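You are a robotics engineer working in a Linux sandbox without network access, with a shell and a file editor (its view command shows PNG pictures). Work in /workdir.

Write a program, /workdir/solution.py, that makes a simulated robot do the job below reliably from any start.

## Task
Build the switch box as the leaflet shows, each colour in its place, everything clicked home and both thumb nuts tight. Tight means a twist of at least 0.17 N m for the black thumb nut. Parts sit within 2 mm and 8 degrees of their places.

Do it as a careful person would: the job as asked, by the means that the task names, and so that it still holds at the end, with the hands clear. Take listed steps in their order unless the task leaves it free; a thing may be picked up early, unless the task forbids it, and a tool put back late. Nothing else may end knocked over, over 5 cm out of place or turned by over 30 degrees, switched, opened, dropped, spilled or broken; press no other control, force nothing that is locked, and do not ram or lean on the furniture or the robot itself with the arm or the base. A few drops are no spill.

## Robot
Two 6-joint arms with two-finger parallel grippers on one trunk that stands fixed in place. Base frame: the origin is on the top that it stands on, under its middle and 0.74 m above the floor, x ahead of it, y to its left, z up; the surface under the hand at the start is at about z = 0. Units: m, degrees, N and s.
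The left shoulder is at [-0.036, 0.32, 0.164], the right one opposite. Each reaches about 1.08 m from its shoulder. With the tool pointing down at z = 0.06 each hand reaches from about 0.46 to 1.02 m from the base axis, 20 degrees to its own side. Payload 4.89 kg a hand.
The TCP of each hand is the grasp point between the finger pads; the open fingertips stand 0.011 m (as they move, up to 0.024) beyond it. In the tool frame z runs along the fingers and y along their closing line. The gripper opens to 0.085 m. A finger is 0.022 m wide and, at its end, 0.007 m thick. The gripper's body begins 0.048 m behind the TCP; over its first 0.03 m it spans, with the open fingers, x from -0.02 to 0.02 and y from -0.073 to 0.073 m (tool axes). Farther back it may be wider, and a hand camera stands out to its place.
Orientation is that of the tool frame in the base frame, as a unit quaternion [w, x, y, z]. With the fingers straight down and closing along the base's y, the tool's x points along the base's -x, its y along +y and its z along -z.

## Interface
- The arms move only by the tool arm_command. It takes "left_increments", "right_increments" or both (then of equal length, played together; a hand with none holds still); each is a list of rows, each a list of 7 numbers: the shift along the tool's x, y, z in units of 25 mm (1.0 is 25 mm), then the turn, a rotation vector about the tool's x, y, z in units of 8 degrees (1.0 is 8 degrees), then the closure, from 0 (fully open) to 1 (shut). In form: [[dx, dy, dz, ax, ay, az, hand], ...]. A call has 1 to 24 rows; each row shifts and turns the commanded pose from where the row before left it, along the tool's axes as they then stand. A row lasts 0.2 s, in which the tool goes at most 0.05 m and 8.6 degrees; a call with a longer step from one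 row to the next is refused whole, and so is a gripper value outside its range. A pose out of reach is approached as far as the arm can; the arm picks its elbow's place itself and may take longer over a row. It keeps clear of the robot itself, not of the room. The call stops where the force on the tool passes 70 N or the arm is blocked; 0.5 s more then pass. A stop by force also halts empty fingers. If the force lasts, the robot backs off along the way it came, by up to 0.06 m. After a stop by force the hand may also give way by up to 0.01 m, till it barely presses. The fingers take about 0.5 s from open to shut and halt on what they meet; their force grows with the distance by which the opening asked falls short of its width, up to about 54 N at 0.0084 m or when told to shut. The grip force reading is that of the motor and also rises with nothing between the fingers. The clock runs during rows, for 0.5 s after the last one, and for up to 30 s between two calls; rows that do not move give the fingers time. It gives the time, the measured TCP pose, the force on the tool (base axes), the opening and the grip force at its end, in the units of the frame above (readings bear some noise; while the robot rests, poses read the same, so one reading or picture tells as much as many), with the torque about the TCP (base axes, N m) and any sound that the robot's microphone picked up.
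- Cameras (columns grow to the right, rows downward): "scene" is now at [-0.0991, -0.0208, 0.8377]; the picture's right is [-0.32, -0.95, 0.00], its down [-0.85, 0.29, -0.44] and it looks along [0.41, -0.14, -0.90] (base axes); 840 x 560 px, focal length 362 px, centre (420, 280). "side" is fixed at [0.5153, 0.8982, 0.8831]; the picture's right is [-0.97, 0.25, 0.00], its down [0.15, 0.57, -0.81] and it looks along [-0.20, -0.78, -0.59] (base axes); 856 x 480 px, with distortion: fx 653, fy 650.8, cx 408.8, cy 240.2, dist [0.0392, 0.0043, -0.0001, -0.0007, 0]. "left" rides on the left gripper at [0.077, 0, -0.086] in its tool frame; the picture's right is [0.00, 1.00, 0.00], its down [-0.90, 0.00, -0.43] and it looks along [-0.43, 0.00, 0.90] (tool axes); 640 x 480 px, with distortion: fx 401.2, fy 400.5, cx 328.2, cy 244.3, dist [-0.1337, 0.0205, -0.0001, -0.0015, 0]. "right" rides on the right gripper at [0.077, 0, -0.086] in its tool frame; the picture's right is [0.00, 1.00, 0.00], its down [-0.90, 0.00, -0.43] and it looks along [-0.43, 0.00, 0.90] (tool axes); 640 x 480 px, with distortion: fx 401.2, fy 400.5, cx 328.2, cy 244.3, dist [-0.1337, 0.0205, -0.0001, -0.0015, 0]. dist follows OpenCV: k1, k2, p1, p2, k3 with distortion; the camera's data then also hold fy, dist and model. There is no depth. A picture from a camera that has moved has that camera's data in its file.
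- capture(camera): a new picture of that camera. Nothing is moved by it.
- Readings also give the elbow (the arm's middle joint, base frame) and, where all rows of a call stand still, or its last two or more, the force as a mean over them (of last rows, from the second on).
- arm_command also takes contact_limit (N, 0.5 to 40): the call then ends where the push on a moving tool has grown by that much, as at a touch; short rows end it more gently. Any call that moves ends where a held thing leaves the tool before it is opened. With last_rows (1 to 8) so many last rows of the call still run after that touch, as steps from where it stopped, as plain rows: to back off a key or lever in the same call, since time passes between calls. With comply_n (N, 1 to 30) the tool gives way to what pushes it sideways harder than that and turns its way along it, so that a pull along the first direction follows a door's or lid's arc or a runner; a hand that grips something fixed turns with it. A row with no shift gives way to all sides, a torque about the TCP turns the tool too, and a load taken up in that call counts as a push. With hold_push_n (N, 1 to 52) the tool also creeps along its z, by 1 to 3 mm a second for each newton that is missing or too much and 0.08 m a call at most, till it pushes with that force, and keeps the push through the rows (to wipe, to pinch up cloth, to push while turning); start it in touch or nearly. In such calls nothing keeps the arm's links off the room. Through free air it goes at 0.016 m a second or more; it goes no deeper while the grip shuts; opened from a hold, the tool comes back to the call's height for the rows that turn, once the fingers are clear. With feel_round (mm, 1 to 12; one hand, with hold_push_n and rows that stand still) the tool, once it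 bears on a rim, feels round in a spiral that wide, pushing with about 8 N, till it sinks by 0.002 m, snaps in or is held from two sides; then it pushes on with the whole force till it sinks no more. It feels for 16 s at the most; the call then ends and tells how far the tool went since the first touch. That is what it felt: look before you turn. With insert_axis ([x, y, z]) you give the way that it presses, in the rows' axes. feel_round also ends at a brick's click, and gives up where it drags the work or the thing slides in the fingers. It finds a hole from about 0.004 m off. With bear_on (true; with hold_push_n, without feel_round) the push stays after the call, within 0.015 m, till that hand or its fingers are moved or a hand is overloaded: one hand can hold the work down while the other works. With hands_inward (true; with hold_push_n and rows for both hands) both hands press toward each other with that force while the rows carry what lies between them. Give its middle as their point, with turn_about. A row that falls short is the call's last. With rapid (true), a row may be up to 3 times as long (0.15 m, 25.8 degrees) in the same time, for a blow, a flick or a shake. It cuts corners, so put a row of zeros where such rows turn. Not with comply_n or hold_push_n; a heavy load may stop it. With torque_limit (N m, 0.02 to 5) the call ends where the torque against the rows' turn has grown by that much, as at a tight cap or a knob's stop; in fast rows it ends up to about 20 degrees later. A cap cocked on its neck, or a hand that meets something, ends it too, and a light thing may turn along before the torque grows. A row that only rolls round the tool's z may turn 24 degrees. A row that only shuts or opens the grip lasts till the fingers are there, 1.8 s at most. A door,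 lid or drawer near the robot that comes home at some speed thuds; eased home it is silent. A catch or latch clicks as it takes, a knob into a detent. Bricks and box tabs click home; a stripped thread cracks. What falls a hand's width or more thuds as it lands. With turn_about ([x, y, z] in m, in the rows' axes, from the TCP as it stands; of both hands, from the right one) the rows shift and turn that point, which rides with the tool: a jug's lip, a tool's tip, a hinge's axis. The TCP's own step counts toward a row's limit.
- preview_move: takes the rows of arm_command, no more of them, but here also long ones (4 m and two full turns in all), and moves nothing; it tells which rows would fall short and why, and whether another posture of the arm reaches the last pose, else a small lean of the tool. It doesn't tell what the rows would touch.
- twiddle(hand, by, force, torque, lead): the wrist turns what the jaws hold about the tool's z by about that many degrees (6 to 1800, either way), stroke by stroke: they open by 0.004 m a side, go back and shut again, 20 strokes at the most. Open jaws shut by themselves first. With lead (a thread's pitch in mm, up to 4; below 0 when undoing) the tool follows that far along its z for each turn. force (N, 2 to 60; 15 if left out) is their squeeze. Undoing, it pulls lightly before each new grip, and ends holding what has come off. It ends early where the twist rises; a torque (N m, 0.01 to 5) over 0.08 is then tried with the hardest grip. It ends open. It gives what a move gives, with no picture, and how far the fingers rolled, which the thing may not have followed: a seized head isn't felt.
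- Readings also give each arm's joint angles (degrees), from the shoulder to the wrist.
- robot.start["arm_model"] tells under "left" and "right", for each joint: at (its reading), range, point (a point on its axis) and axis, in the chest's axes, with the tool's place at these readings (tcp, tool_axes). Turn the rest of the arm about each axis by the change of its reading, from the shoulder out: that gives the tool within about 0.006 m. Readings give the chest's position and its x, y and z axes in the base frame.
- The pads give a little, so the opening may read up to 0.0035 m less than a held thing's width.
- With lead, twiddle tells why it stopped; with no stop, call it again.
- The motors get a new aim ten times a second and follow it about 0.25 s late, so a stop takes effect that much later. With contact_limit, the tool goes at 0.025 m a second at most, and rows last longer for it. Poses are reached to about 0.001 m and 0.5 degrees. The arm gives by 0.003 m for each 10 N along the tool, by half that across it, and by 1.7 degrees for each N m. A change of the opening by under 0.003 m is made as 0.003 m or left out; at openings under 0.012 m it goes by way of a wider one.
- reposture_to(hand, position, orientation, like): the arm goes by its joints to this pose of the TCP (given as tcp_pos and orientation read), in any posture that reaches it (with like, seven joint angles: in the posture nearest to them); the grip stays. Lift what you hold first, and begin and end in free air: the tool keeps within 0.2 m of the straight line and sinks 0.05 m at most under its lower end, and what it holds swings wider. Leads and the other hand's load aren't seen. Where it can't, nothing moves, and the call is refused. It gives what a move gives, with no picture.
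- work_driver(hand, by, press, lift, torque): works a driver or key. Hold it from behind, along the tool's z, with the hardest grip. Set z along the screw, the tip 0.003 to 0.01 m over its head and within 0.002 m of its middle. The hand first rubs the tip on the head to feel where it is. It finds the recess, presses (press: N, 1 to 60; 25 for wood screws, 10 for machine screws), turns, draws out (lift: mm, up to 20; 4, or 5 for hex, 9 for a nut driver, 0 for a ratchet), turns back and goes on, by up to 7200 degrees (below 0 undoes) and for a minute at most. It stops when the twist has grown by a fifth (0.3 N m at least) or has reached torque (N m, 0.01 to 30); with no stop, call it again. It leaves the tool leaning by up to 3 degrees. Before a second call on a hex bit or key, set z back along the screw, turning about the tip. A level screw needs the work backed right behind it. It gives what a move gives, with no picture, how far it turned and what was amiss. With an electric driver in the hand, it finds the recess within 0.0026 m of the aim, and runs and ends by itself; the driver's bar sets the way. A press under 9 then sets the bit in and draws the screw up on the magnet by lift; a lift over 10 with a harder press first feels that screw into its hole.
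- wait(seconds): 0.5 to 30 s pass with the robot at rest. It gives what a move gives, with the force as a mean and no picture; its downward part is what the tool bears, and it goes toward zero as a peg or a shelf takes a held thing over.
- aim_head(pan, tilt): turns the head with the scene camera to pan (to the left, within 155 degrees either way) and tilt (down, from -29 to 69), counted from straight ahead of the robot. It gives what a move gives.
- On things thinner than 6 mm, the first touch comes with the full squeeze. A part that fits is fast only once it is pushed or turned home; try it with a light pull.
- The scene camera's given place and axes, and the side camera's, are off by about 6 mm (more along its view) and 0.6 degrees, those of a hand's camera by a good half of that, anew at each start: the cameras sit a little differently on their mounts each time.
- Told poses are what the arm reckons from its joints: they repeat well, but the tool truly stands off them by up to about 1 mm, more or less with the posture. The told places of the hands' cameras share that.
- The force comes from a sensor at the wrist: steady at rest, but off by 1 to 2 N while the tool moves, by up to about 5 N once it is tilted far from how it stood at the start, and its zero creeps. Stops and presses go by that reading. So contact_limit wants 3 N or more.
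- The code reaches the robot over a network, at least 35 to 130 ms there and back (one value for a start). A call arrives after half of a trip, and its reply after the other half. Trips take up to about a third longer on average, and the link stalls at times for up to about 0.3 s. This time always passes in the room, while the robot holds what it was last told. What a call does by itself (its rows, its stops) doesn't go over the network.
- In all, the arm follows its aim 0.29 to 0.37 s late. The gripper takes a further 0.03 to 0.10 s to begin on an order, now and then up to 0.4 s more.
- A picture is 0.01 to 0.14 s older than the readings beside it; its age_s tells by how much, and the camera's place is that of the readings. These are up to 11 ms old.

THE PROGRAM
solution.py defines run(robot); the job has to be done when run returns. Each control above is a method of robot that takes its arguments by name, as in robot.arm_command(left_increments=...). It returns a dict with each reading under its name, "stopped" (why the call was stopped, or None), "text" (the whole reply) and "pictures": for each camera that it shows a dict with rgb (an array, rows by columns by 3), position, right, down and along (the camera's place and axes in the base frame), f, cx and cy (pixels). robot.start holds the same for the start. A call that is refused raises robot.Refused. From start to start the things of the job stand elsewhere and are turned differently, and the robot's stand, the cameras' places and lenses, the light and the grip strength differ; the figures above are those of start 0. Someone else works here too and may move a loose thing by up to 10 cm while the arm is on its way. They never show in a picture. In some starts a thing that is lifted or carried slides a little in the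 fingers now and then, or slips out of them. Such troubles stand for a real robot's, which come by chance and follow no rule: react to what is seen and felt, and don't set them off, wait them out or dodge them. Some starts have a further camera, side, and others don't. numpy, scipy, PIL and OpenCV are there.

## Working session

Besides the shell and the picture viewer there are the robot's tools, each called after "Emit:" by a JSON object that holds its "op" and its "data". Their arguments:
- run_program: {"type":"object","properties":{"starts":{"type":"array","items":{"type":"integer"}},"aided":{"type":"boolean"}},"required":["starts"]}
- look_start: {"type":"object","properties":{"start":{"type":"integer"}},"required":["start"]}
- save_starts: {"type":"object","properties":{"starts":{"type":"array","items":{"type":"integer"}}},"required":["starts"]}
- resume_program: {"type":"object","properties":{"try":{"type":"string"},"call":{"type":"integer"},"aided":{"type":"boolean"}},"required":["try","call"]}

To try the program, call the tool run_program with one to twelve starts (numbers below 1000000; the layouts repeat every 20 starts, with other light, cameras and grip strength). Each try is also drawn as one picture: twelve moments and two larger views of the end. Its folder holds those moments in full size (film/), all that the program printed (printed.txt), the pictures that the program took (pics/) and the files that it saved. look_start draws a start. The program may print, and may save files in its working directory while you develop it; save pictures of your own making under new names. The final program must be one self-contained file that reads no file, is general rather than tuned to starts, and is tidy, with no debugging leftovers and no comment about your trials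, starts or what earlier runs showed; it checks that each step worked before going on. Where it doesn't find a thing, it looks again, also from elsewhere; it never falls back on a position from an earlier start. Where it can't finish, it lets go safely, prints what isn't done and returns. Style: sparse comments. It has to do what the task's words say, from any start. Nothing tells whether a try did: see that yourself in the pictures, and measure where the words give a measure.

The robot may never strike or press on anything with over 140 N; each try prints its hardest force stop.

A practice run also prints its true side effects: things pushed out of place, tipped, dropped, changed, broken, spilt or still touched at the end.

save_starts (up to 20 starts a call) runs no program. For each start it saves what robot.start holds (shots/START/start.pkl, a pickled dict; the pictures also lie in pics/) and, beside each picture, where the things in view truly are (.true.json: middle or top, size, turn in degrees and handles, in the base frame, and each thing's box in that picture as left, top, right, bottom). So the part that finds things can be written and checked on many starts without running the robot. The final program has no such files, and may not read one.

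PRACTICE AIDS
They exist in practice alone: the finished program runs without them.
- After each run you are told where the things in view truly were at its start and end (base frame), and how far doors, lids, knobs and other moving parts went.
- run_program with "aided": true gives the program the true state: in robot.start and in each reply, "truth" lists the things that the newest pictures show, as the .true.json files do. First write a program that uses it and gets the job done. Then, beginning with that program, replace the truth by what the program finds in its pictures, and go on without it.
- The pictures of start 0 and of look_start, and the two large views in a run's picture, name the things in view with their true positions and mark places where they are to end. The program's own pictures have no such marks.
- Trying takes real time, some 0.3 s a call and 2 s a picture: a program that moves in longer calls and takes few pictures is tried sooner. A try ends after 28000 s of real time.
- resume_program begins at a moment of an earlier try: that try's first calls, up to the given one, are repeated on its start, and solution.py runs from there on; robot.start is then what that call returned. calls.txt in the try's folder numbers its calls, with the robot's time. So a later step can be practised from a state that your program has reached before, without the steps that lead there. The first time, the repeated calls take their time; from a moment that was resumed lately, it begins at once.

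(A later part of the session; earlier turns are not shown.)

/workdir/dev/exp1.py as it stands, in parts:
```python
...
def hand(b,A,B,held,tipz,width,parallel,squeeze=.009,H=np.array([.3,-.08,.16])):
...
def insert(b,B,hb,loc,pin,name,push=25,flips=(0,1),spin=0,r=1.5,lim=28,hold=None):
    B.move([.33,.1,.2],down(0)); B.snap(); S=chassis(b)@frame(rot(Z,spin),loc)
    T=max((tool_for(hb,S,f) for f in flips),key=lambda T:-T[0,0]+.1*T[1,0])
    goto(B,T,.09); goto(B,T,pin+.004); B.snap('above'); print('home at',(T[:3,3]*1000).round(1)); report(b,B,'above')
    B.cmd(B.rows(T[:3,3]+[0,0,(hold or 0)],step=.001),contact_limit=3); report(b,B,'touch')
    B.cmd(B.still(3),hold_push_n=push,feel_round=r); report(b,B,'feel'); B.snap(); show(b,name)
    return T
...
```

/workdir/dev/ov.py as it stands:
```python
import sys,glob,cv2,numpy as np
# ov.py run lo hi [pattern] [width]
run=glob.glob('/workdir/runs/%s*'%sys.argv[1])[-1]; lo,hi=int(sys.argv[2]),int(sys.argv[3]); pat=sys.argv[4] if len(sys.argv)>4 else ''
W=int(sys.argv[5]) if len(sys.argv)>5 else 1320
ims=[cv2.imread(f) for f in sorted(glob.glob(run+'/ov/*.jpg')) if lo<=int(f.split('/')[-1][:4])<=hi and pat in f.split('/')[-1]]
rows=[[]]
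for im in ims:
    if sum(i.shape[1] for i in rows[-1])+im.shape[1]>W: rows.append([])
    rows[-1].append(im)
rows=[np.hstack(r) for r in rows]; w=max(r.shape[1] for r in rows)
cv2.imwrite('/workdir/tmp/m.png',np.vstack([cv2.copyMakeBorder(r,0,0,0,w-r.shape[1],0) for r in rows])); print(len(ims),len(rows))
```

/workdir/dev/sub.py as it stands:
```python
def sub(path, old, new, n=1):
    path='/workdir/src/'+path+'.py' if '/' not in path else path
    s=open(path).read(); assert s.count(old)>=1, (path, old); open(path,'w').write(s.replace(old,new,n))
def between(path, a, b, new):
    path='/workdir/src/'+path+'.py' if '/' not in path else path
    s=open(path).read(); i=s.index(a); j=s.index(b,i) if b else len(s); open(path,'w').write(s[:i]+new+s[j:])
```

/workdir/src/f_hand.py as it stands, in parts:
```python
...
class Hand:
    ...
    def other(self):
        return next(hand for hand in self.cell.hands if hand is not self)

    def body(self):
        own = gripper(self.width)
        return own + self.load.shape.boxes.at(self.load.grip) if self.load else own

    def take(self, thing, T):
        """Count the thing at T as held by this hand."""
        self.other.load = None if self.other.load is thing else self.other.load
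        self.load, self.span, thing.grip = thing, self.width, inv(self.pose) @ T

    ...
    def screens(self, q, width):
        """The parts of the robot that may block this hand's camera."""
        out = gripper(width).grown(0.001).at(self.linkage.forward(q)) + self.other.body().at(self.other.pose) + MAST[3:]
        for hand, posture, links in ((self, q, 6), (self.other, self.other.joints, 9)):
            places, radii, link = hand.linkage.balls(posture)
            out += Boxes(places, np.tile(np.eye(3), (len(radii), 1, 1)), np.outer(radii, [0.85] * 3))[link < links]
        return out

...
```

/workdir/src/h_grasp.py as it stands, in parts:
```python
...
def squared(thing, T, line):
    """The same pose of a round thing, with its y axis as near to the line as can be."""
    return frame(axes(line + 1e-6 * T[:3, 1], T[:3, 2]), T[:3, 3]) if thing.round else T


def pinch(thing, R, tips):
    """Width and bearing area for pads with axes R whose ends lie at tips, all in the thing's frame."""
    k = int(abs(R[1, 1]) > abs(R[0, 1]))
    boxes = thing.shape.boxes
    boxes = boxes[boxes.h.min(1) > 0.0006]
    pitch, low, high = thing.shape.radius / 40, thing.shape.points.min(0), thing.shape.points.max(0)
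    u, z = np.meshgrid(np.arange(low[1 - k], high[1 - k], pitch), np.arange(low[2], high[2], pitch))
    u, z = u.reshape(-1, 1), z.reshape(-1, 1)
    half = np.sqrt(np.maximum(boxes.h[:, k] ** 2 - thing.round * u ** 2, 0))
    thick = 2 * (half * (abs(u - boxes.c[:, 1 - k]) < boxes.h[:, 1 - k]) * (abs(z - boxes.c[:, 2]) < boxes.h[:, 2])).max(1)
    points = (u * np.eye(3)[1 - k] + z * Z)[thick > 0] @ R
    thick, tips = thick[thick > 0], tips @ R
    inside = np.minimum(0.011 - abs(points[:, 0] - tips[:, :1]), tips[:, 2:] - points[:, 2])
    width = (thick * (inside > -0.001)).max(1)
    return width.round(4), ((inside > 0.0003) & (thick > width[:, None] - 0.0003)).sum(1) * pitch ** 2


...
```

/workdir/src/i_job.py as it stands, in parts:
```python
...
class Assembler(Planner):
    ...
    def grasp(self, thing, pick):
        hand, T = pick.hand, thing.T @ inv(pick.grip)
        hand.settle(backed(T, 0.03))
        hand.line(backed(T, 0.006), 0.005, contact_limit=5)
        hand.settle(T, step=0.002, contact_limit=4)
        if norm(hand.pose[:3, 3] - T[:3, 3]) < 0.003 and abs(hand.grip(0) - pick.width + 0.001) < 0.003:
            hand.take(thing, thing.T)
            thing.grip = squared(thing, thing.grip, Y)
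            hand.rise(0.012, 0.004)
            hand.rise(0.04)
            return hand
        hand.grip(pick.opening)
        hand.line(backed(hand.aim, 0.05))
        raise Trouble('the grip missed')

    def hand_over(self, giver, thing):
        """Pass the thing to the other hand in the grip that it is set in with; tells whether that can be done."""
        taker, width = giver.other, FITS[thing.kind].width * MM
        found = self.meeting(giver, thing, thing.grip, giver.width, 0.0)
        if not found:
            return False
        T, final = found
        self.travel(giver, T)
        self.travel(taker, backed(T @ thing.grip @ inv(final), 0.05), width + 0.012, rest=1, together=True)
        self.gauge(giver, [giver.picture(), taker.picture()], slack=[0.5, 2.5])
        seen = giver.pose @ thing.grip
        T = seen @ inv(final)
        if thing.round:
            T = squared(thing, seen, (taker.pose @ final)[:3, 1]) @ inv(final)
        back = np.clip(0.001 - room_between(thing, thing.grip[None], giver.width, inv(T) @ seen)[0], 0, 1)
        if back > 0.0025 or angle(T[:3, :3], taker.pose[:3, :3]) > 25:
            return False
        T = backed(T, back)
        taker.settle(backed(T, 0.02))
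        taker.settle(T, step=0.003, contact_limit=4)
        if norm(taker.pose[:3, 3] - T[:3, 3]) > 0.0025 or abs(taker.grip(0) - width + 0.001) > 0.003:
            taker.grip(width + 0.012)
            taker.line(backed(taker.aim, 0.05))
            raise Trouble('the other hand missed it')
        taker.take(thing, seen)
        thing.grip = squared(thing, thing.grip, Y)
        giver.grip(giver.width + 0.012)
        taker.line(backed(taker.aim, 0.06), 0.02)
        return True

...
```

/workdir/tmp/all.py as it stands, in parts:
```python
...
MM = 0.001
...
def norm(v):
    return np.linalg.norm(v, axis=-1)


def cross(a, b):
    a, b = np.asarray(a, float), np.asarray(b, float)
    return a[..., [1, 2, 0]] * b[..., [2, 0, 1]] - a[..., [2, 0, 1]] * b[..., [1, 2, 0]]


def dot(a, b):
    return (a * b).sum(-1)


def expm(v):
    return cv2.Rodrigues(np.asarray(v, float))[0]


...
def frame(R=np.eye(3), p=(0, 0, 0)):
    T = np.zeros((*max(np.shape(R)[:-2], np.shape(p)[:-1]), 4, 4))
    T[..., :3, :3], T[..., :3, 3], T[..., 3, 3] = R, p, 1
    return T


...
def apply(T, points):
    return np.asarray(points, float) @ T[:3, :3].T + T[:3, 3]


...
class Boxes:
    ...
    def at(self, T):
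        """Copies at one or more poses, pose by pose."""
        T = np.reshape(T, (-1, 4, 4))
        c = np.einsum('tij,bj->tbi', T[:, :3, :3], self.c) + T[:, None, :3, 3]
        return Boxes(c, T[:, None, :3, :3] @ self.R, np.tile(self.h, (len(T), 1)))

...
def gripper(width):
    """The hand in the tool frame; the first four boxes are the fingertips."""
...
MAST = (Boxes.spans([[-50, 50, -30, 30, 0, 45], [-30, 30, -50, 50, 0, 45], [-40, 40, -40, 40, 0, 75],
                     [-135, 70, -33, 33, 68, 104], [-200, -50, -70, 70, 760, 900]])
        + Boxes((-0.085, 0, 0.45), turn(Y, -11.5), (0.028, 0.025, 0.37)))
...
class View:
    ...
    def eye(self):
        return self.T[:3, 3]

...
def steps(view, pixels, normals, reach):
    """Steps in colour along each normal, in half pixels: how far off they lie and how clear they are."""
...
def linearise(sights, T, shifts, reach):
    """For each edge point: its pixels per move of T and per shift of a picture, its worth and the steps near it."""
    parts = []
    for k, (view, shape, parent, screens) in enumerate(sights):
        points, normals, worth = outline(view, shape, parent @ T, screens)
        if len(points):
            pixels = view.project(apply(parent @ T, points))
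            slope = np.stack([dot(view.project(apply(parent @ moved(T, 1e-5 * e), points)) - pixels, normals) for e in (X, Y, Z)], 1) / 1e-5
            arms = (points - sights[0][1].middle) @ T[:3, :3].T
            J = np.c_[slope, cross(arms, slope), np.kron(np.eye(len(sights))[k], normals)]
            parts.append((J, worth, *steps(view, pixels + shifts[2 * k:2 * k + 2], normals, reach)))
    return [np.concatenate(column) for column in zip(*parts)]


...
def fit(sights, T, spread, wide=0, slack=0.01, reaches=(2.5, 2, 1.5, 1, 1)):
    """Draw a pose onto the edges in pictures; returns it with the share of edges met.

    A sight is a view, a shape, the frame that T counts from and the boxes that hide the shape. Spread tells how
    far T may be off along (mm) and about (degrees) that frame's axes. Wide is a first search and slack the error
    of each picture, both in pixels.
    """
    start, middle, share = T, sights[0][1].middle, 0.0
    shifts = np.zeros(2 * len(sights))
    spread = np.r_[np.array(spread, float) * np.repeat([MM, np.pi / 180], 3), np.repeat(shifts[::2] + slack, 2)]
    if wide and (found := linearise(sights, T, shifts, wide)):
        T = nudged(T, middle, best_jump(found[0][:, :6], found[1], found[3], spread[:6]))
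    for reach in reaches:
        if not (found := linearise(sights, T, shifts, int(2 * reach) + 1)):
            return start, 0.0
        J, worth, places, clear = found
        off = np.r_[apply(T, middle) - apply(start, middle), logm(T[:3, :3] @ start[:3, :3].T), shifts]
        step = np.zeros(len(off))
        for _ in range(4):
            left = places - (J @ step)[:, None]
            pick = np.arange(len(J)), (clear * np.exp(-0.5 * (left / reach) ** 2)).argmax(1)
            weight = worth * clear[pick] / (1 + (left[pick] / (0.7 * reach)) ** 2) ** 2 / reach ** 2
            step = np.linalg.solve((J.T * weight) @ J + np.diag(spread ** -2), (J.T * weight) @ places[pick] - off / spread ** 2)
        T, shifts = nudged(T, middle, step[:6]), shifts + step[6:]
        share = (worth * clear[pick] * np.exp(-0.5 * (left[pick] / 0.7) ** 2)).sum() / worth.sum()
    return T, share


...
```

View /workdir/tmp/m.png

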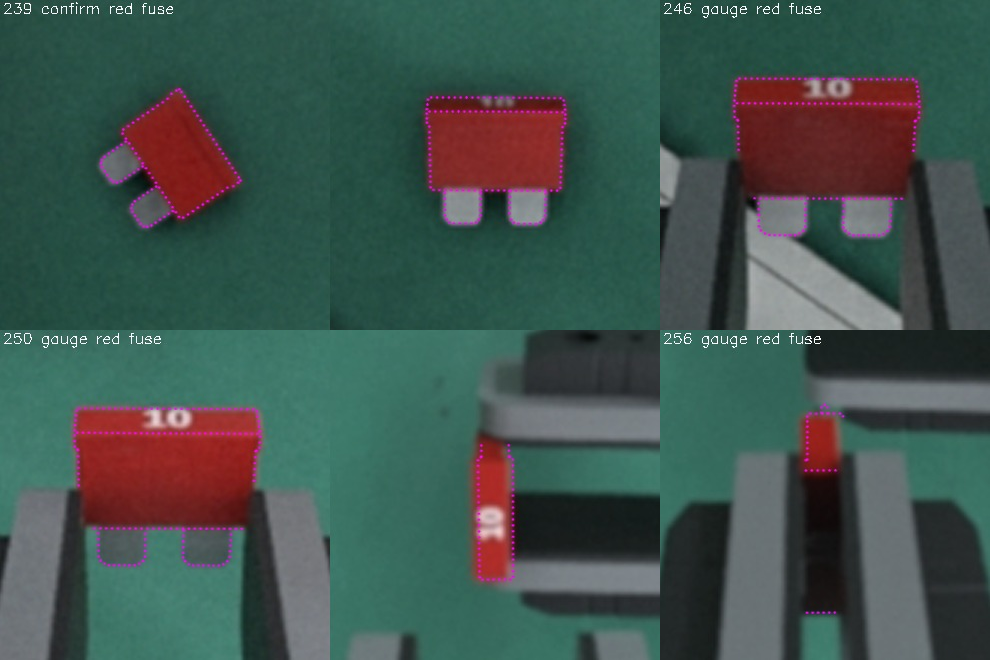

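```bash
cd /workdir; for rng in "34 216" "216 443"; do set -- $rng; awk -v a=$1 -v b=$2 '{n=substr($2,2)+0} n>=a && n<=b' runs/019_start22/printed.txt | grep -E "left [0-9]|gauge|register" | sed -E 's/^ *[0-9.]+ #[0-9]+ +//; s/ F .*//; s/left ([0-9.]+) side/\1/' | tr -s ' ' | paste -sd'|' | cut -c1-2300; echo; done; python3 dev/ov.py 019_start22 60 345 gauge
```

```text
gauge right 1 merit 0.36 change [ 0.56 0.64 -1.02 0.19 -0.51 1.11] w 18.4|gauge right 2 merit 0.34 change [-0.27 0.07 0.39 -0.43 -0.25 -0.44] w 18.4|gauge left 1 merit 0.12 change [0. 0. 0. 0. 0. 0.] w 5.3|register 0.75 [-0.63 0.1 0.83 -0.15 -0.05 0.11]|gauge left 1 merit 0.11 change [0. 0. 0. 0. 0. 0.] w 5.3|register 0.82 [ 0.09 0.27 0.33 -0.06 -0.03 -0.01]|register 0.68 [ 0.6 0.49 0.09 0.28 -0.02 -0.17]|gauge left 2 merit 0.07 change [0. 0. 0. 0. 0. 0.] w 4.8|5.97 [0.62 0.48]|6.17 [0.32 0.58]|5.97 [ 0.72 -0.12]|5.97 [-0.98 -0.32]|5.87 [ 0.52 -0.12]|7.07 [-0.18 -0.42]|6.07 [ 0.22 -0.02]|6.87 [-0.28 -0.32]|5.87 [-0.28 -0.32]|5.77 [0.32 0.58]|6.17 [-0.08 -0.32]|5.87 [-0.68 -0.22]|5.87 [-0.28 0.58]|5.97 [ 0.52 -0.22]|register 0.81 [ 0.03 0.21 0.08 0.02 -0.05 0.11]|register 0.78 [ 0.5 0.41 -0.1 0.45 -0.1 -0.14]|gauge left 2 merit 0.06 change [0. 0. 0. 0. 0. 0.] w 5.3|5.71 [0.43 0.41]|5.91 [0.03 0.01]|5.71 [0.13 0.01]|5.51 [-0.07 0.01]|5.51 [-0.17 0.31]|5.41 [ 0.32 -0.69]|5.71 [0.23 0.31]|5.71 [ 0.03 -0.19]|5.61 [ 0.23 -0.39]|6.31 [-0.27 0.81]|5.51 [0.53 0.11]|6.31 [0.13 0.01]|5.71 [0.33 1.51]|5.61 [-0.08 -1.39]|gauge left 1 merit 0.12 change [0. 0. 0. 0. 0. 0.] w 4.8|register 0.75 [ 0.17 -0.51 -0.28 -0.22 0.01 -0.25]|gauge left 1 merit 0.11 change [0. 0. 0. 0. 0. 0.] w 4.8|register 0.81 [-0.23 0.2 0.19 0.11 0.08 0.12]|register 0.77 [ 0.1 0.74 -0.55 0.31 0.08 -0.02]|gauge left 2 merit 0.09 change [0. 0. 0. 0.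 0. 0.] w 4.8|5.59 [0.02 1. ]|5.49 [-0.08 -0.1 ]|5.29 [0.02 0.1 ]|5.59 [0.02 0.3 ]|5.69 [0.12 0.2 ]|5.39 [-0.18 0.2 ]|6.09 [0.02 0.2 ]|5.69 [-0.58 0. ]|5.39 [ 0.32 -0.6 ]|6.29 [0.02 0.3 ]|5.39 [0.32 0.4 ]|6.49 [-0.08 0.3 ]|5.19 [0.12 0.4 ]

gauge left 1 merit 0.46 change [-0.03 -0.13 -0.28 0.03 -0.48 -0.22] w 18.4|gauge left 2 merit 0.41 change [-0.17 -0.05 0.08 -0.06 1.84 0.06] w 18.4|gauge right 1 merit 0.19 change [ 0.2 0. -0.25 -0.04 -0.13 0.02] w 5.3|register 0.73 [ 0.15 0.08 -0.44 -0.05 -0.09 -0.11]|gauge right 1 merit 0.14 change [0. 0. 0. 0. 0. 0.] w 5.3|register 0.82 [-0.17 0.28 0.19 0.02 -0.05 0.07]|register 0.72 [-0.18 0.08 0.35 -0.28 -0.03 0.2 ]|gauge right 2 merit 0.16 change [-0.22 -0.02 0.26 -0.08 -0.03 -0. ] w 4.8|7.11 [ 0.22 -0.49]|6.91 [-0.18 0.31]|5.81 [-0.28 0.51]|5.61 [-0.08 -0.39]|5.71 [-0.08 0.81]|6.01 [-0.28 -0.49]|6.21 [-0.18 -0.29]|6.11 [-0.08 -0.09]|5.51 [ 0.02 -0.09]|6.21 [-0.08 0.81]|5.71 [ 0.12 -0.19]|6.31 [-0.88 0.31]|6.01 [1.02 0.71]|5.51 [-0.48 -0.49]|register 0.80 [-0.5 0.09 0.12 -0.03 0.09 -0.04]|register 0.79 [-0.36 -0.25 0.42 0.16 0.13 0.01]|gauge right 2 merit 0.19 change [ 0.74 0.07 -1.17 -0.38 -0.26 0.2 ] w 4.8|6.28 [0.04 0.07]|6.48 [0.14 0.37]|6.58 [-0.06 0.17]|7.08 [0.04 0.27]|6.78 [0.14 0.67]|6.48 [ 0.34 -0.03]|6.38 [0.14 0.47]|6.68 [ 0.34 -0.23]|6.98 [ 0.24 -0.03]|6.28 [-0.26 0.77]|6.38 [0.04 0.07]|6.38 [-0.76 0.37]|6.28 [-0.36 0.97]|6.88 [ 0.45 -0.73]|gauge right 1 merit 0.18 change [-0.08 0.03 -0.07 -0.15 0.14 0.06] w 5.3|register 0.72 [-0.24 -0.33 -0.27 -0.28 0.01 -0.16]|gauge right 1 merit 0.15 change [0. 0. 0. 0. 0. 0.] w 5.3|register 0.80 [ 0.07 0.44 0.23 0.25 -0.04 0.12]|register 0.83 [ 0.08 0.09 0.31 0.58 -0.09 0.18]|gauge right 2 merit 0.16 change [ 0.42 0.07 -0.47 -0.49 0.94 0.3 ] w 4.8|6.94 [0.04 0.51]|7.44 [ 0.25 -0.39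]|7.04 [-0.16 0.41]|7.54 [ 0.35 -0.29]|6.74 [-0.06 0.71]|7.54 [ 0.35 -0.29]|7.54 [0.25 0.01]|7.54 [-0.05 -0.29]|7.54 [ 0.05 -0.09]|6.74 [-0.36 1.31]|7.54 [0.14 0.21]|7.34 [-0.66 0.91]|6.64 [-0.26 1.11]|7.44 [-0.15 -0.99]|register 0.81 [-0.36 -0.07 0.2 -0. 0.04 0.05]|register 0.81 [-0.39 -0.39 0.26 0.31 -0. 0.1 ]|gauge right 2 merit 0.18 change [-0.02 -0.01 -0.02 0.03 0.2 -0.01] w 4.8|7.17 [ 0.28 -0.15]|6.47 [-0.22 0.05]|7.37 [-0.42 0.15]|6.77 [0.08 0.35]|6.67 [-0.22 0.25]|7.37 [-0.12 -0.45]|6.67 [-0.22 0.85]|7.17 [ 0.18 -0.25]|7.27 [-0.12 -0.35]|6.67 [-0.22 0.95]|7.07 [0.08 0.15]|7.07 [-0.72 -0.05]|6.37 [-0.42 1.05]|7.07 [-0.32 -0.65]

14 6
```

View /workdir/tmp/m.png

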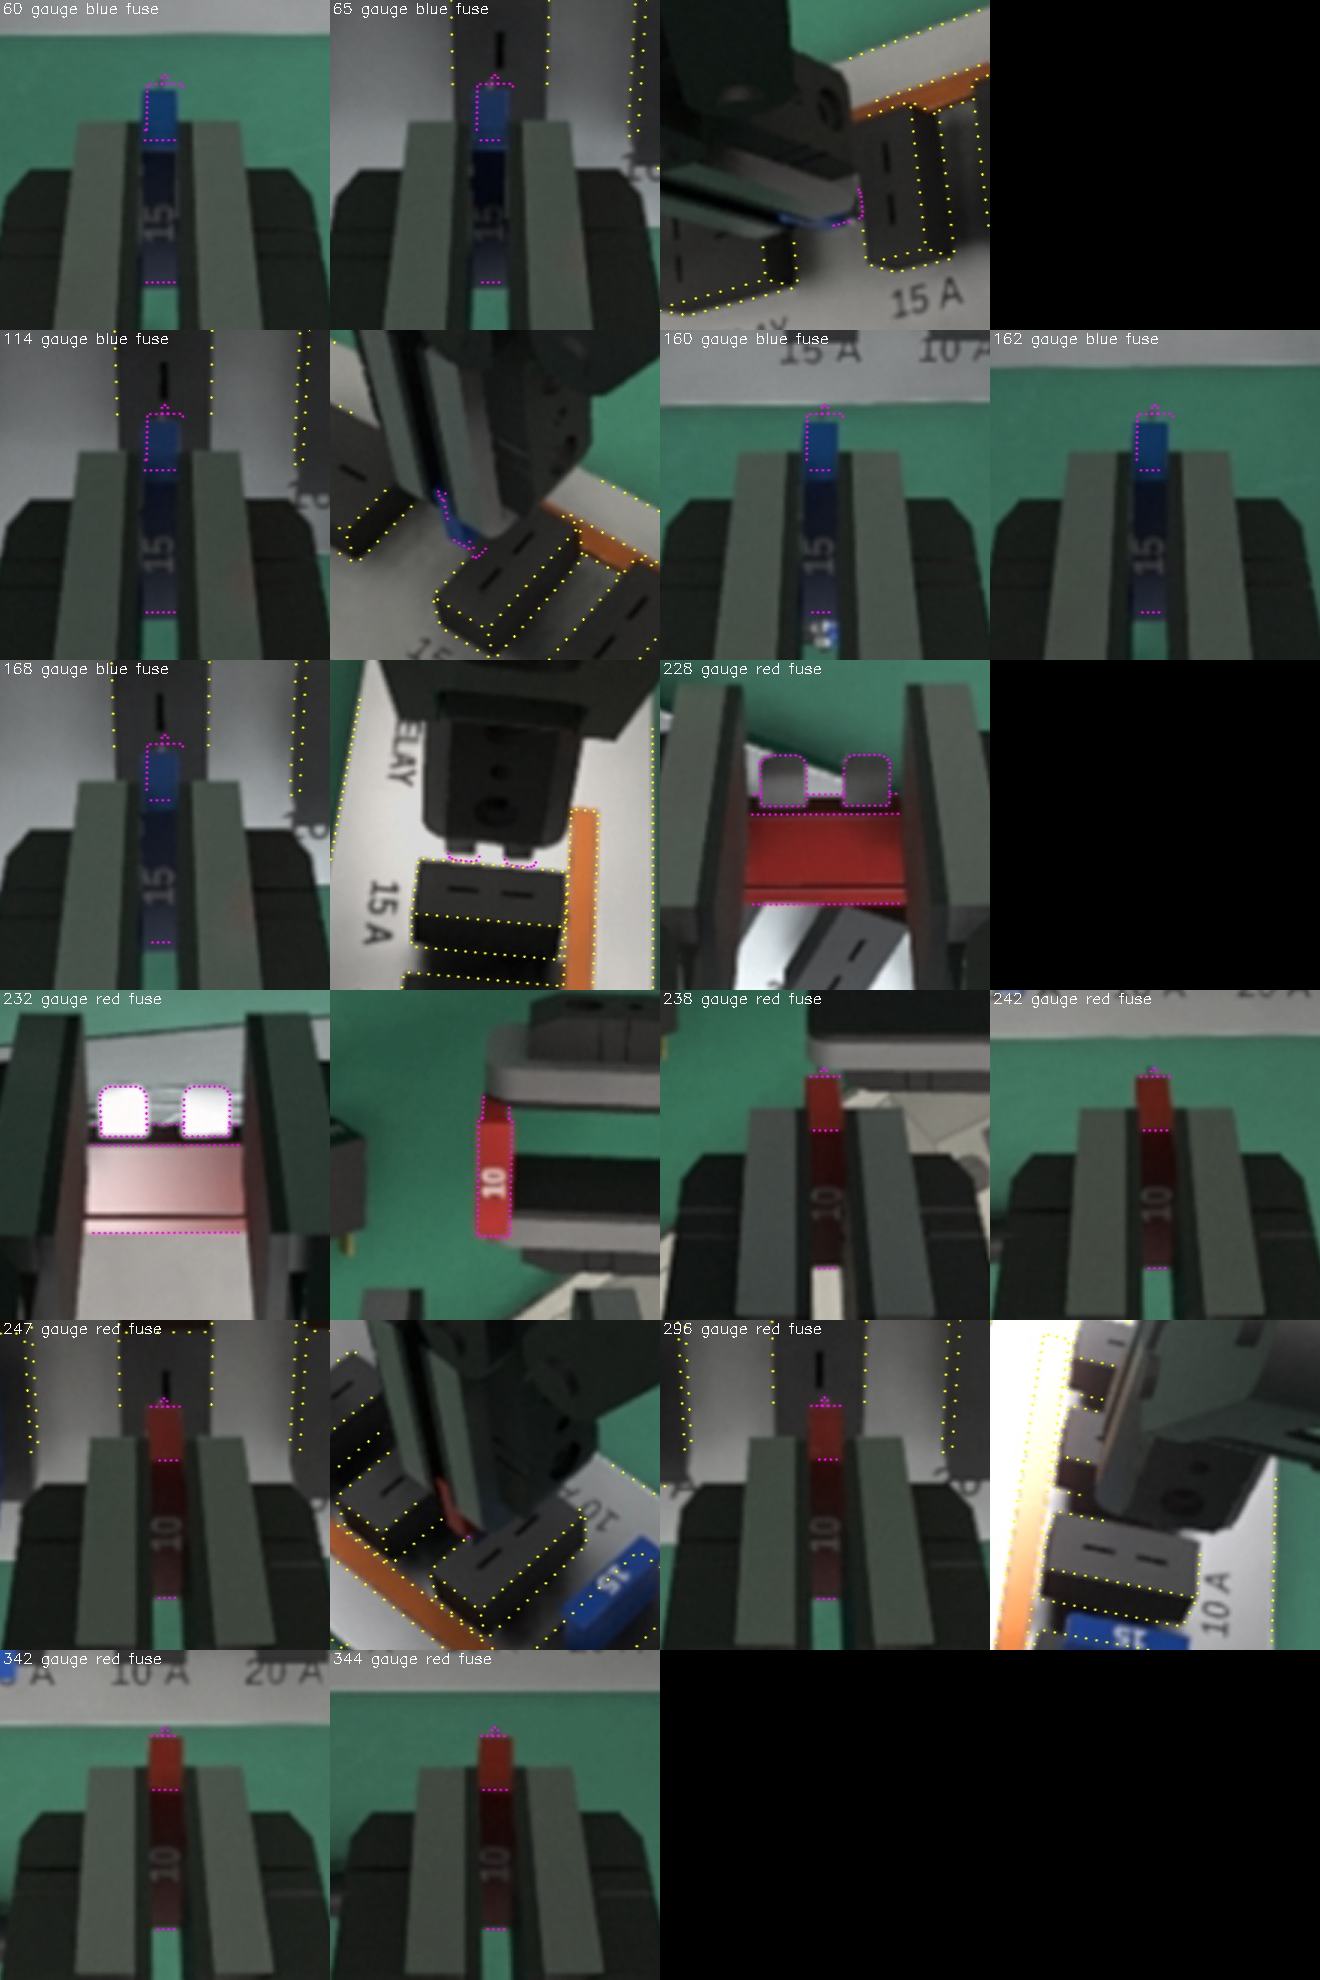

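```bash
cd /workdir; cat > dev/log.sh <<'E'
#!/bin/bash
# log.sh run lo hi [grep] : compact log
R=$(ls -d /workdir/runs/$1* | tail -1); F=$R/log.txt; [ -f $F ] || F=$R/printed.txt
awk -v a=$2 -v b=$3 '{n=substr($2,2)+0} (n>=a && n<=b) || $2 !~ /^#/' $F | grep -E "${4:-.}" | sed -E 's/ cpu [0-9]\.[0-9]//; s/^ *[0-9.]+ #/#/; s/\[ +/[/g; s/ +\]/]/g' | tr -s ' ' | cut -c1-${5:-170}
E
chmod +x dev/log.sh; dev/log.sh 019_start24 439 495 "gauge|regis|left |bear"; dev/log.sh 019_start22 2016 2059 "gauge|regis|left |bear"; dev/log.sh 019_start24 558 720 "gauge|left |bear|TRUE|confirm"; python3 dev/ov.py 019_start24 439 720 gauge
```

```text
#450 gauge right 1 merit 0.34 change [0.22 -0.16 -0.92 0.4 1.26 -0.89] w 22.9
#454 gauge right 2 merit 0.46 change [0.24 -0.06 -0.19 0.15 -0.45 -0.01] w 22.9
#460 gauge left 1 merit 0.53 change [-0.07 0.01 0.61 0.54 0.36 -0.2] w 15.7
#462 register 0.55 [0.3 -0.55 -0.33 0.12 -0.03 -0.1]
#462 gauge left 1 merit 0.57 change [0.02 -0.05 -0.09 0.59 -0.5 -0.31] w 15.7
#467 register 0.41 [-0.04 0.14 1.83 0.08 0.18 -0.08]
#467 register 0.53 [-0.38 -3.51 2.58 0.03 0.12 -0.09]
#467 gauge left 2 merit 0.49 change [-0.69 -0.01 0.71 0.15 -0.51 0.15] w 15.7
#471 left 9.22 side [0.45 -0.42] F [0.2 -0.2 -1.1]
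#474 left 8.92 side [0.24 -0.35] F [-0.8 0. -1.2]
#477 left 4.62 side [-0.99 0.53] F [1.4 1.6 1.]
#477 enter left relay -> True
#482 bear 4.4:8 3.6:17 2.4:25 1.8:31 1.4:34
#492 bear 2.8:4 2.8:14 2.7:21 2.6:32 -0.2:34*
#493 left -1.49 side [0.23 -0.01] F [-0.4 -0.1 -0.2]
#493 press left relay -> (True,-1.485)
#2027 gauge right 1 merit 0.64 change [0.18 -0.35 0.36 -1. -0.28 -0.48] w 22.4
#2031 gauge right 2 merit 0.59 change [0.15 -0.12 -0.18 -0. -0.45 0.04] w 22.4
#2037 gauge left 1 merit 0.50 change [-0.23 0.45 0.56 0.24 -0.52 0.58] w 15.6
#2039 register 0.87 [0.08 -0.62 -0.36 -0.21 -0.27 -0.15]
#2039 gauge left 1 merit 0.52 change [-0.35 0. 0.66 0.12 0.58 0.06] w 15.6
#2044 register 0.78 [0.01 -0.02 0.46 -0.26 0.01 0.12]
#2044 register 0.78 [0.33 0.21 0.48 -0.58 -0.13 0.24]
#2044 gauge left 2 merit 0.36 change [0.71 -0.05 -1.04 -0.43 0.09 -0.25] w 15.1
#2048 left 6.55 side [0.13 -0.38] F [0.1 -0.2 -0.1]
#2051 left 6.05 side [-0.17 -0.28] F [0. -0.4 -2.4]
#2051 enter left relay -> True
#2055 bear 7.3:8 6.1:16 4.0:22 1.3:24*
#2059 any_pick cover -> pick left w56.0 o81.0 tilt0 p[-0. 0. 56.]
#558 any_pick first nut -> pick left w24.7 o35.7 tilt0 p[-0. 0. 31.2]
#561 any_pick first nut -> pick left w24.7 o35.7 tilt0 p[0. -0. 31.2]
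#563 confirm True merit 0.57 0.62 change [0. 0.3 0.3] at [433. -295.1 8.6] low 0.5 up [-0. -0.01 1.]
#569 pick_up first nut -> left
#570 gauge left 1 merit 0.69 change [-0.54 -0.06 0.96 0.27 0.44 -0.] w 24.4
#572 gauge left 1 merit 0.65 change [-0.22 -0.04 0.26 -0.07 0.14 0.] w 24.4
#577 gauge left 2 merit 0.59 change [0.29 -0.02 -0.37 0.29 0.06 -0.] w 24.4
#581 left 6.78 side [0.19 0.62] F [-1. -0.3 0.3]
#581 enter left first nut -> True
#581 left 6.78 side [0.19 0.62] F [-1. -0.3 0.3]
#582 left 5.28 side [-0.02 0.69] F [-2.4 0.6 5.3]
#601 bear 2.9:8 2.9:18 2.9:24
#615 screw_down left first nut -> None
#617 TRUE [0.1 0.4 0.7] 102.0 0
#617 TRUE [446.3 407.8 -60.3] 219.0 0
#621 confirm True merit 0.59 0.70 change [-0.1 0.1 0.2] at [424.9 -352.9 8.3] low 0.3 up [-0.01 0. 1.]
#628 gauge right 1 merit 0.72 change [-0.3 -0.02 0.21 0.12 -0.11 0.] w 24.4
#630 gauge right 1 merit 0.56 change [-0.15 0.03 0.45 -0.29 0.64 0.] w 24.4
#635 gauge right 2 merit 0.58 change [0.67 -0.1 -1.17 0.1 -0.39 -0.] w 24.4
#639 left 10.72 side [-0.75 0.34] F [-0.3 -0.9 0.9]
#642 left 7.12 side [0.12 -0.34] F [0.1 -1. 0.8]
#642 left 7.12 side [0.12 -0.34] F [0.1 -1. 0.8]
#643 left 4.82 side [0.26 -0.34] F [0.2 -2.8 6.2]
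#663 bear 3.0:8 3.0:18 2.9:22 2.9:25
#679 TRUE [-193.9 -1.3 0.7] 102.0 0
#679 TRUE [0.6 0.6 0.7] 131.0 0
#679 any_pick meter -> pick left w28.9 o39.9 tilt1 p[0. -0. 19.9]
#684 any_pick meter -> pick left w28.9 o39.9 tilt7 p[0. -0. 19.9]
#686 confirm True merit 0.45 0.50 change [0.7 -0.9 0.9] at [202.8 -226.3 8.4] low -2.8 up [-0.01 0.03 1.]
#692 pick_up meter -> left
#693 gauge left 1 merit 0.40 change [0. 0.06 -2. -1.65 1.55 0.11] w 28.7
#695 gauge left 1 merit 0.35 change [0.06 0.09 -0.24 -0.12 0.25 -0.17] w 28.7
#701 gauge left 2 merit 0.31 change [0.54 0. -0.8 0.05 -0.37 0.04] w 28.7
#705 left 15.33 side [0.37 0.44] F [-0.6 0.6 -1.1]
#705 enter left meter -> True
#708 bear 5.7:-1 2.0:-1 0.0:-1
#716 bear 6.1:-1 1.8:-2 -0.1:-1
#717 left -2.10 side [-0.54 -0.62] F [-1. 0.4 -1.6]
#717 press left meter -> (False,-2.104)
#719 TRUE [-0.5 3.8 -1.8] 1.0 1
#719 any_pick red rocker -> pick left w18.4 o23.4 tilt0 p[21.2 0. 18.3]
14 5
```

View /workdir/tmp/m.png

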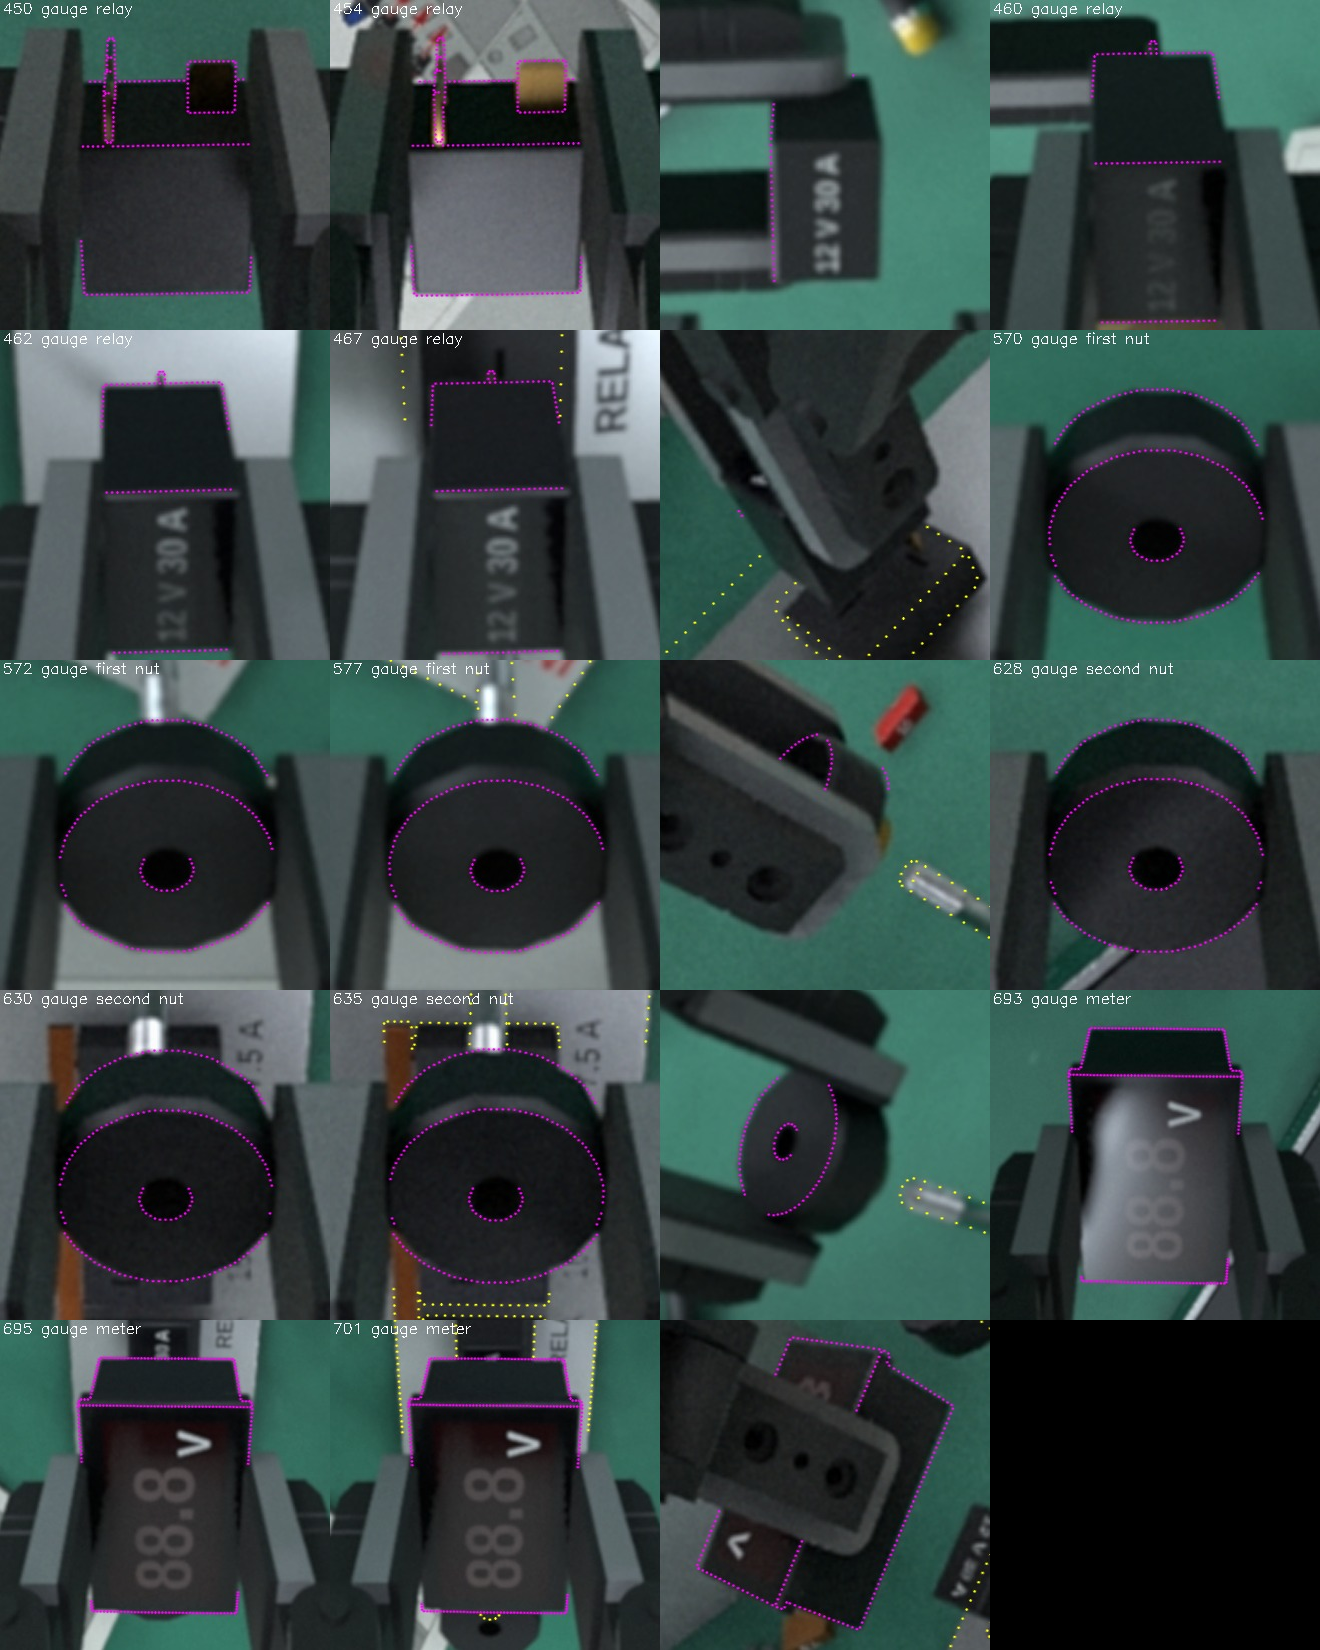

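```bash
cd /workdir; ls runs/019_start22/pics | head -40 | tail -8 | tr '\n' ' '; grep capture runs/019_start22/calls.txt | head -20 | tail -4; du -sh runs; df -h /workdir | tail -1
cat > /tmp/e.py <<'E'
import sys; sys.path.insert(0,'dev')
from sub import *
sub('d_view','''    """For each edge point: its pixels per move of T and per shift of a picture, its worth and the steps near it."""''',
'''    """For each edge point: its pixels per move of T and per shift or swelling of a picture, its worth and the steps near it."""''')
sub('d_view','''            J = np.c_[slope, cross(arms, slope), np.kron(np.eye(len(sights))[k], normals)]
            parts.append((J, worth, *steps(view, pixels + shifts[2 * k:2 * k + 2], normals, reach)))''',
'''            out = (pixels - pixels.mean(0)) / (norm(pixels.std(0)) + 1)
            J = np.c_[slope, cross(arms, slope), np.kron(np.eye(len(sights))[k], np.c_[normals, dot(out, normals)])]
            parts.append((J, worth, *steps(view, pixels + shifts[3 * k:3 * k + 2] + shifts[3 * k + 2] * out, normals, reach)))''')
sub('d_view','''    shifts = np.zeros(2 * len(sights))
    spread = np.r_[np.array(spread, float) * np.repeat([MM, np.pi / 180], 3), np.repeat(shifts[::2] + slack, 2)]''',
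'''    shifts = np.zeros(3 * len(sights))
    slack = np.minimum((shifts[::3] + slack)[:, None], (9, 9, 0.25))
    spread = np.r_[np.array(spread, float) * np.repeat([MM, np.pi / 180], 3), slack.ravel()]''')
sub('f_hand',"self.other.body().at(self.other.pose) + MAST[3:]","gripper(self.other.width).at(self.other.pose) + MAST[3:]")
sub('h_grasp','''def pinch(thing''','''def centred(thing, grip):
    """A grip as flat pads force it: square to the closing line and in its middle."""
    grip = squared(thing, grip, Y)
    line = grip[:3, np.argmax(abs(grip[1, :3]))]
    R = expm(cross(line * np.sign(line[1]), Y)) @ grip[:3, :3]
    return frame(R, apply(grip, thing.shape.middle) * [1, 0, 1] - R @ thing.shape.middle)


def pinch(thing''')
sub('i_job','''            hand.take(thing, thing.T)
            thing.grip = squared(thing, thing.grip, Y)''','''            hand.take(thing, thing.T)
            thing.grip = centred(thing, thing.grip)''')
sub('i_job','''        taker.take(thing, seen)
        thing.grip = squared(thing, thing.grip, Y)''','''        taker.take(thing, seen)
        thing.grip = centred(thing, thing.grip)''')
E
python3 /tmp/e.py
```

```text
038_right.json 038_right.png 040_right.json 040_right.png 043_right.json 043_right.png 045_right.json 045_right.png 45 64.2 s capture
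49 73.2 s capture
50 73.2 s capture
56 80.0 s capture
1.3G	runs
/dev/vda        252G  2.9G   79G   4% /
```

```bash
cd /workdir; dev/log.sh 019_start24 196 221; ls runs/019_start24/pics/*.png | sed -n 30,48p | xargs -n1 basename | tr '\n' ' '; grep -n capture runs/019_start24/calls.txt | sed -n 26,44p | cut -d: -f2 | cut -d' ' -f1 | tr '\n' ' '; for r in 006 007 008 009 010; do echo == $r; grep -E "^(push|press|touch|feel|steps|[a-z]+ [0-9.]+:)" runs/${r}_start14/printed.txt | cut -c1-200 | head -8; done
```

```text
blue fuse: it does not go in
#196 enter left blue fuse TROUBLE it slipped out of the fingers
blue fuse: it slipped out of the fingers
#196 ===== blue fuse [248. 134. 25.]
#196 any_pick blue fuse -> pick left w4.9 o15.9 tilt0 p[0. 0. 31.3]
#198 spot bfuse 0.50
#198 any_pick blue fuse -> pick left w4.9 o15.9 tilt1 p[0. 0. 31.3]
#200 confirm True merit 0.60 0.50 change [0. -0.3 -1.3] at [248.3 133.5 21.4] low 12.0 up [0. -0.01 1.]
#206 pick_up blue fuse -> left
#207 gauge left 1 merit 0.12 change [0. 0. 0. 0. 0. 0.] w 5.2
#209 register 0.12 [4.86 -8.16 -0.53 -0.03 -0.03 1.3]
blue fuse: the box is not where it was
#214 ===== blue fuse [248. 133. 21.]
#215 gauge left 1 merit 0.14 change [0. 0. 0. 0. 0. 0.] w 5.2
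#218 register 0.12 [2.1 -7.33 0.47 -0.08 0.04 2.05]
blue fuse: the box is not where it was
#221 ===== blue fuse [248. 133. 21.]
blue fuse: the box is not where it was
blue fuse: the box is not where it was
red fuse: the box is not where it was
red fuse: the box is not where it was
red fuse: the box is not where it was
red fuse: the box is not where it was
red fuse: the box is not where it was
red fuse: the box is not where it was
yellow fuse: the box is not where it was
yellow fuse: the box is not where it was
yellow fuse: the box is not where it was
yellow fuse: the box is not where it was
yellow fuse: the box is not where it was
yellow fuse: the box is not where it was
brown fuse: the box is not where it was
brown fuse: the box is not where it was
brown fuse: the box is not where it was
brown fuse: the box is not where it was
brown fuse: the box is not where it was
brown fuse: the box is not where it was
cover: the grip missed
cover: the grip missed
cover: the grip missed
cover: the grip missed
cover: the grip missed
cover: the grip missed
blue lamp: it could not be sighted
1013_left.png 1015_left.png 1022_left.png 1025_left.png 1026_right.png 1032_right.png 1034_right.png 1036_right.png 1039_left.png 1040_right.png 1057_scene.png 1059_right.png 1061_right.png 1068_right.png 1071_right.png 1072_left.png 1078_left.png 1080_left.png 1082_left.png 111 112 158 160 162 164 165 198 200 207 209 214 215 218 221 222 225 228 229 == 006
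== 007
== 008
feel [305.1  78.   49.9] [-5.1, -2.5, 9.7] [0.0, 0.1, 0.03] 0.0048 52.0 ['the left tool went since the first touch: [-0.0014, 0.0001, -0.0027]']
== 009
feel [303.3  79.6  50.1] [0.6, -0.7, 1.5] [0.0, 0.04, 0.01] 0.0052 49.7 ['the left tool went since the first touch: [-0.0032, 0.0018, -0.0024]', 'stopped in row 3 (left hand): it sank and bears again,
== 010
touch [303.4  77.9  53. ] [0.0, -0.5, 1.1] 0.0052 []
feel [303.6  77.7  51.1] [3.8, 0.2, 7.5] 0.0052 ['the left tool went since the first touch: [0.0, -0.0001, -0.0009]']
push 51.1:13 51.1:15 51.1:21 50.2:26 49.0:28 48.9:32
press 53.8:6 53.6:11 53.6:14 53.5:20 53.3:26 53.2:30 53.0:36 49.7:32heard: snap 49.7:39 49.6:45 49.6:50
touch [303.9 122.8  46.1] [0.1, -0.1, 0.6] 0.0 []
feel [303.8 122.6  38.1] [-2.3, 1.4, 9.3] 0.0 ['the left tool went since the first touch: [0.0, 0.0, 0.0]']
push 38.1:12 38.1:18 38.0:24 38.0:30 38.0:36
press 44.3:1 42.4:0 40.3:0 38.4:0 38.1:6 38.1:9 38.1:15 38.0:21 38.0:27 38.0:32 38.0:38 38.0:44 38.0:50
```

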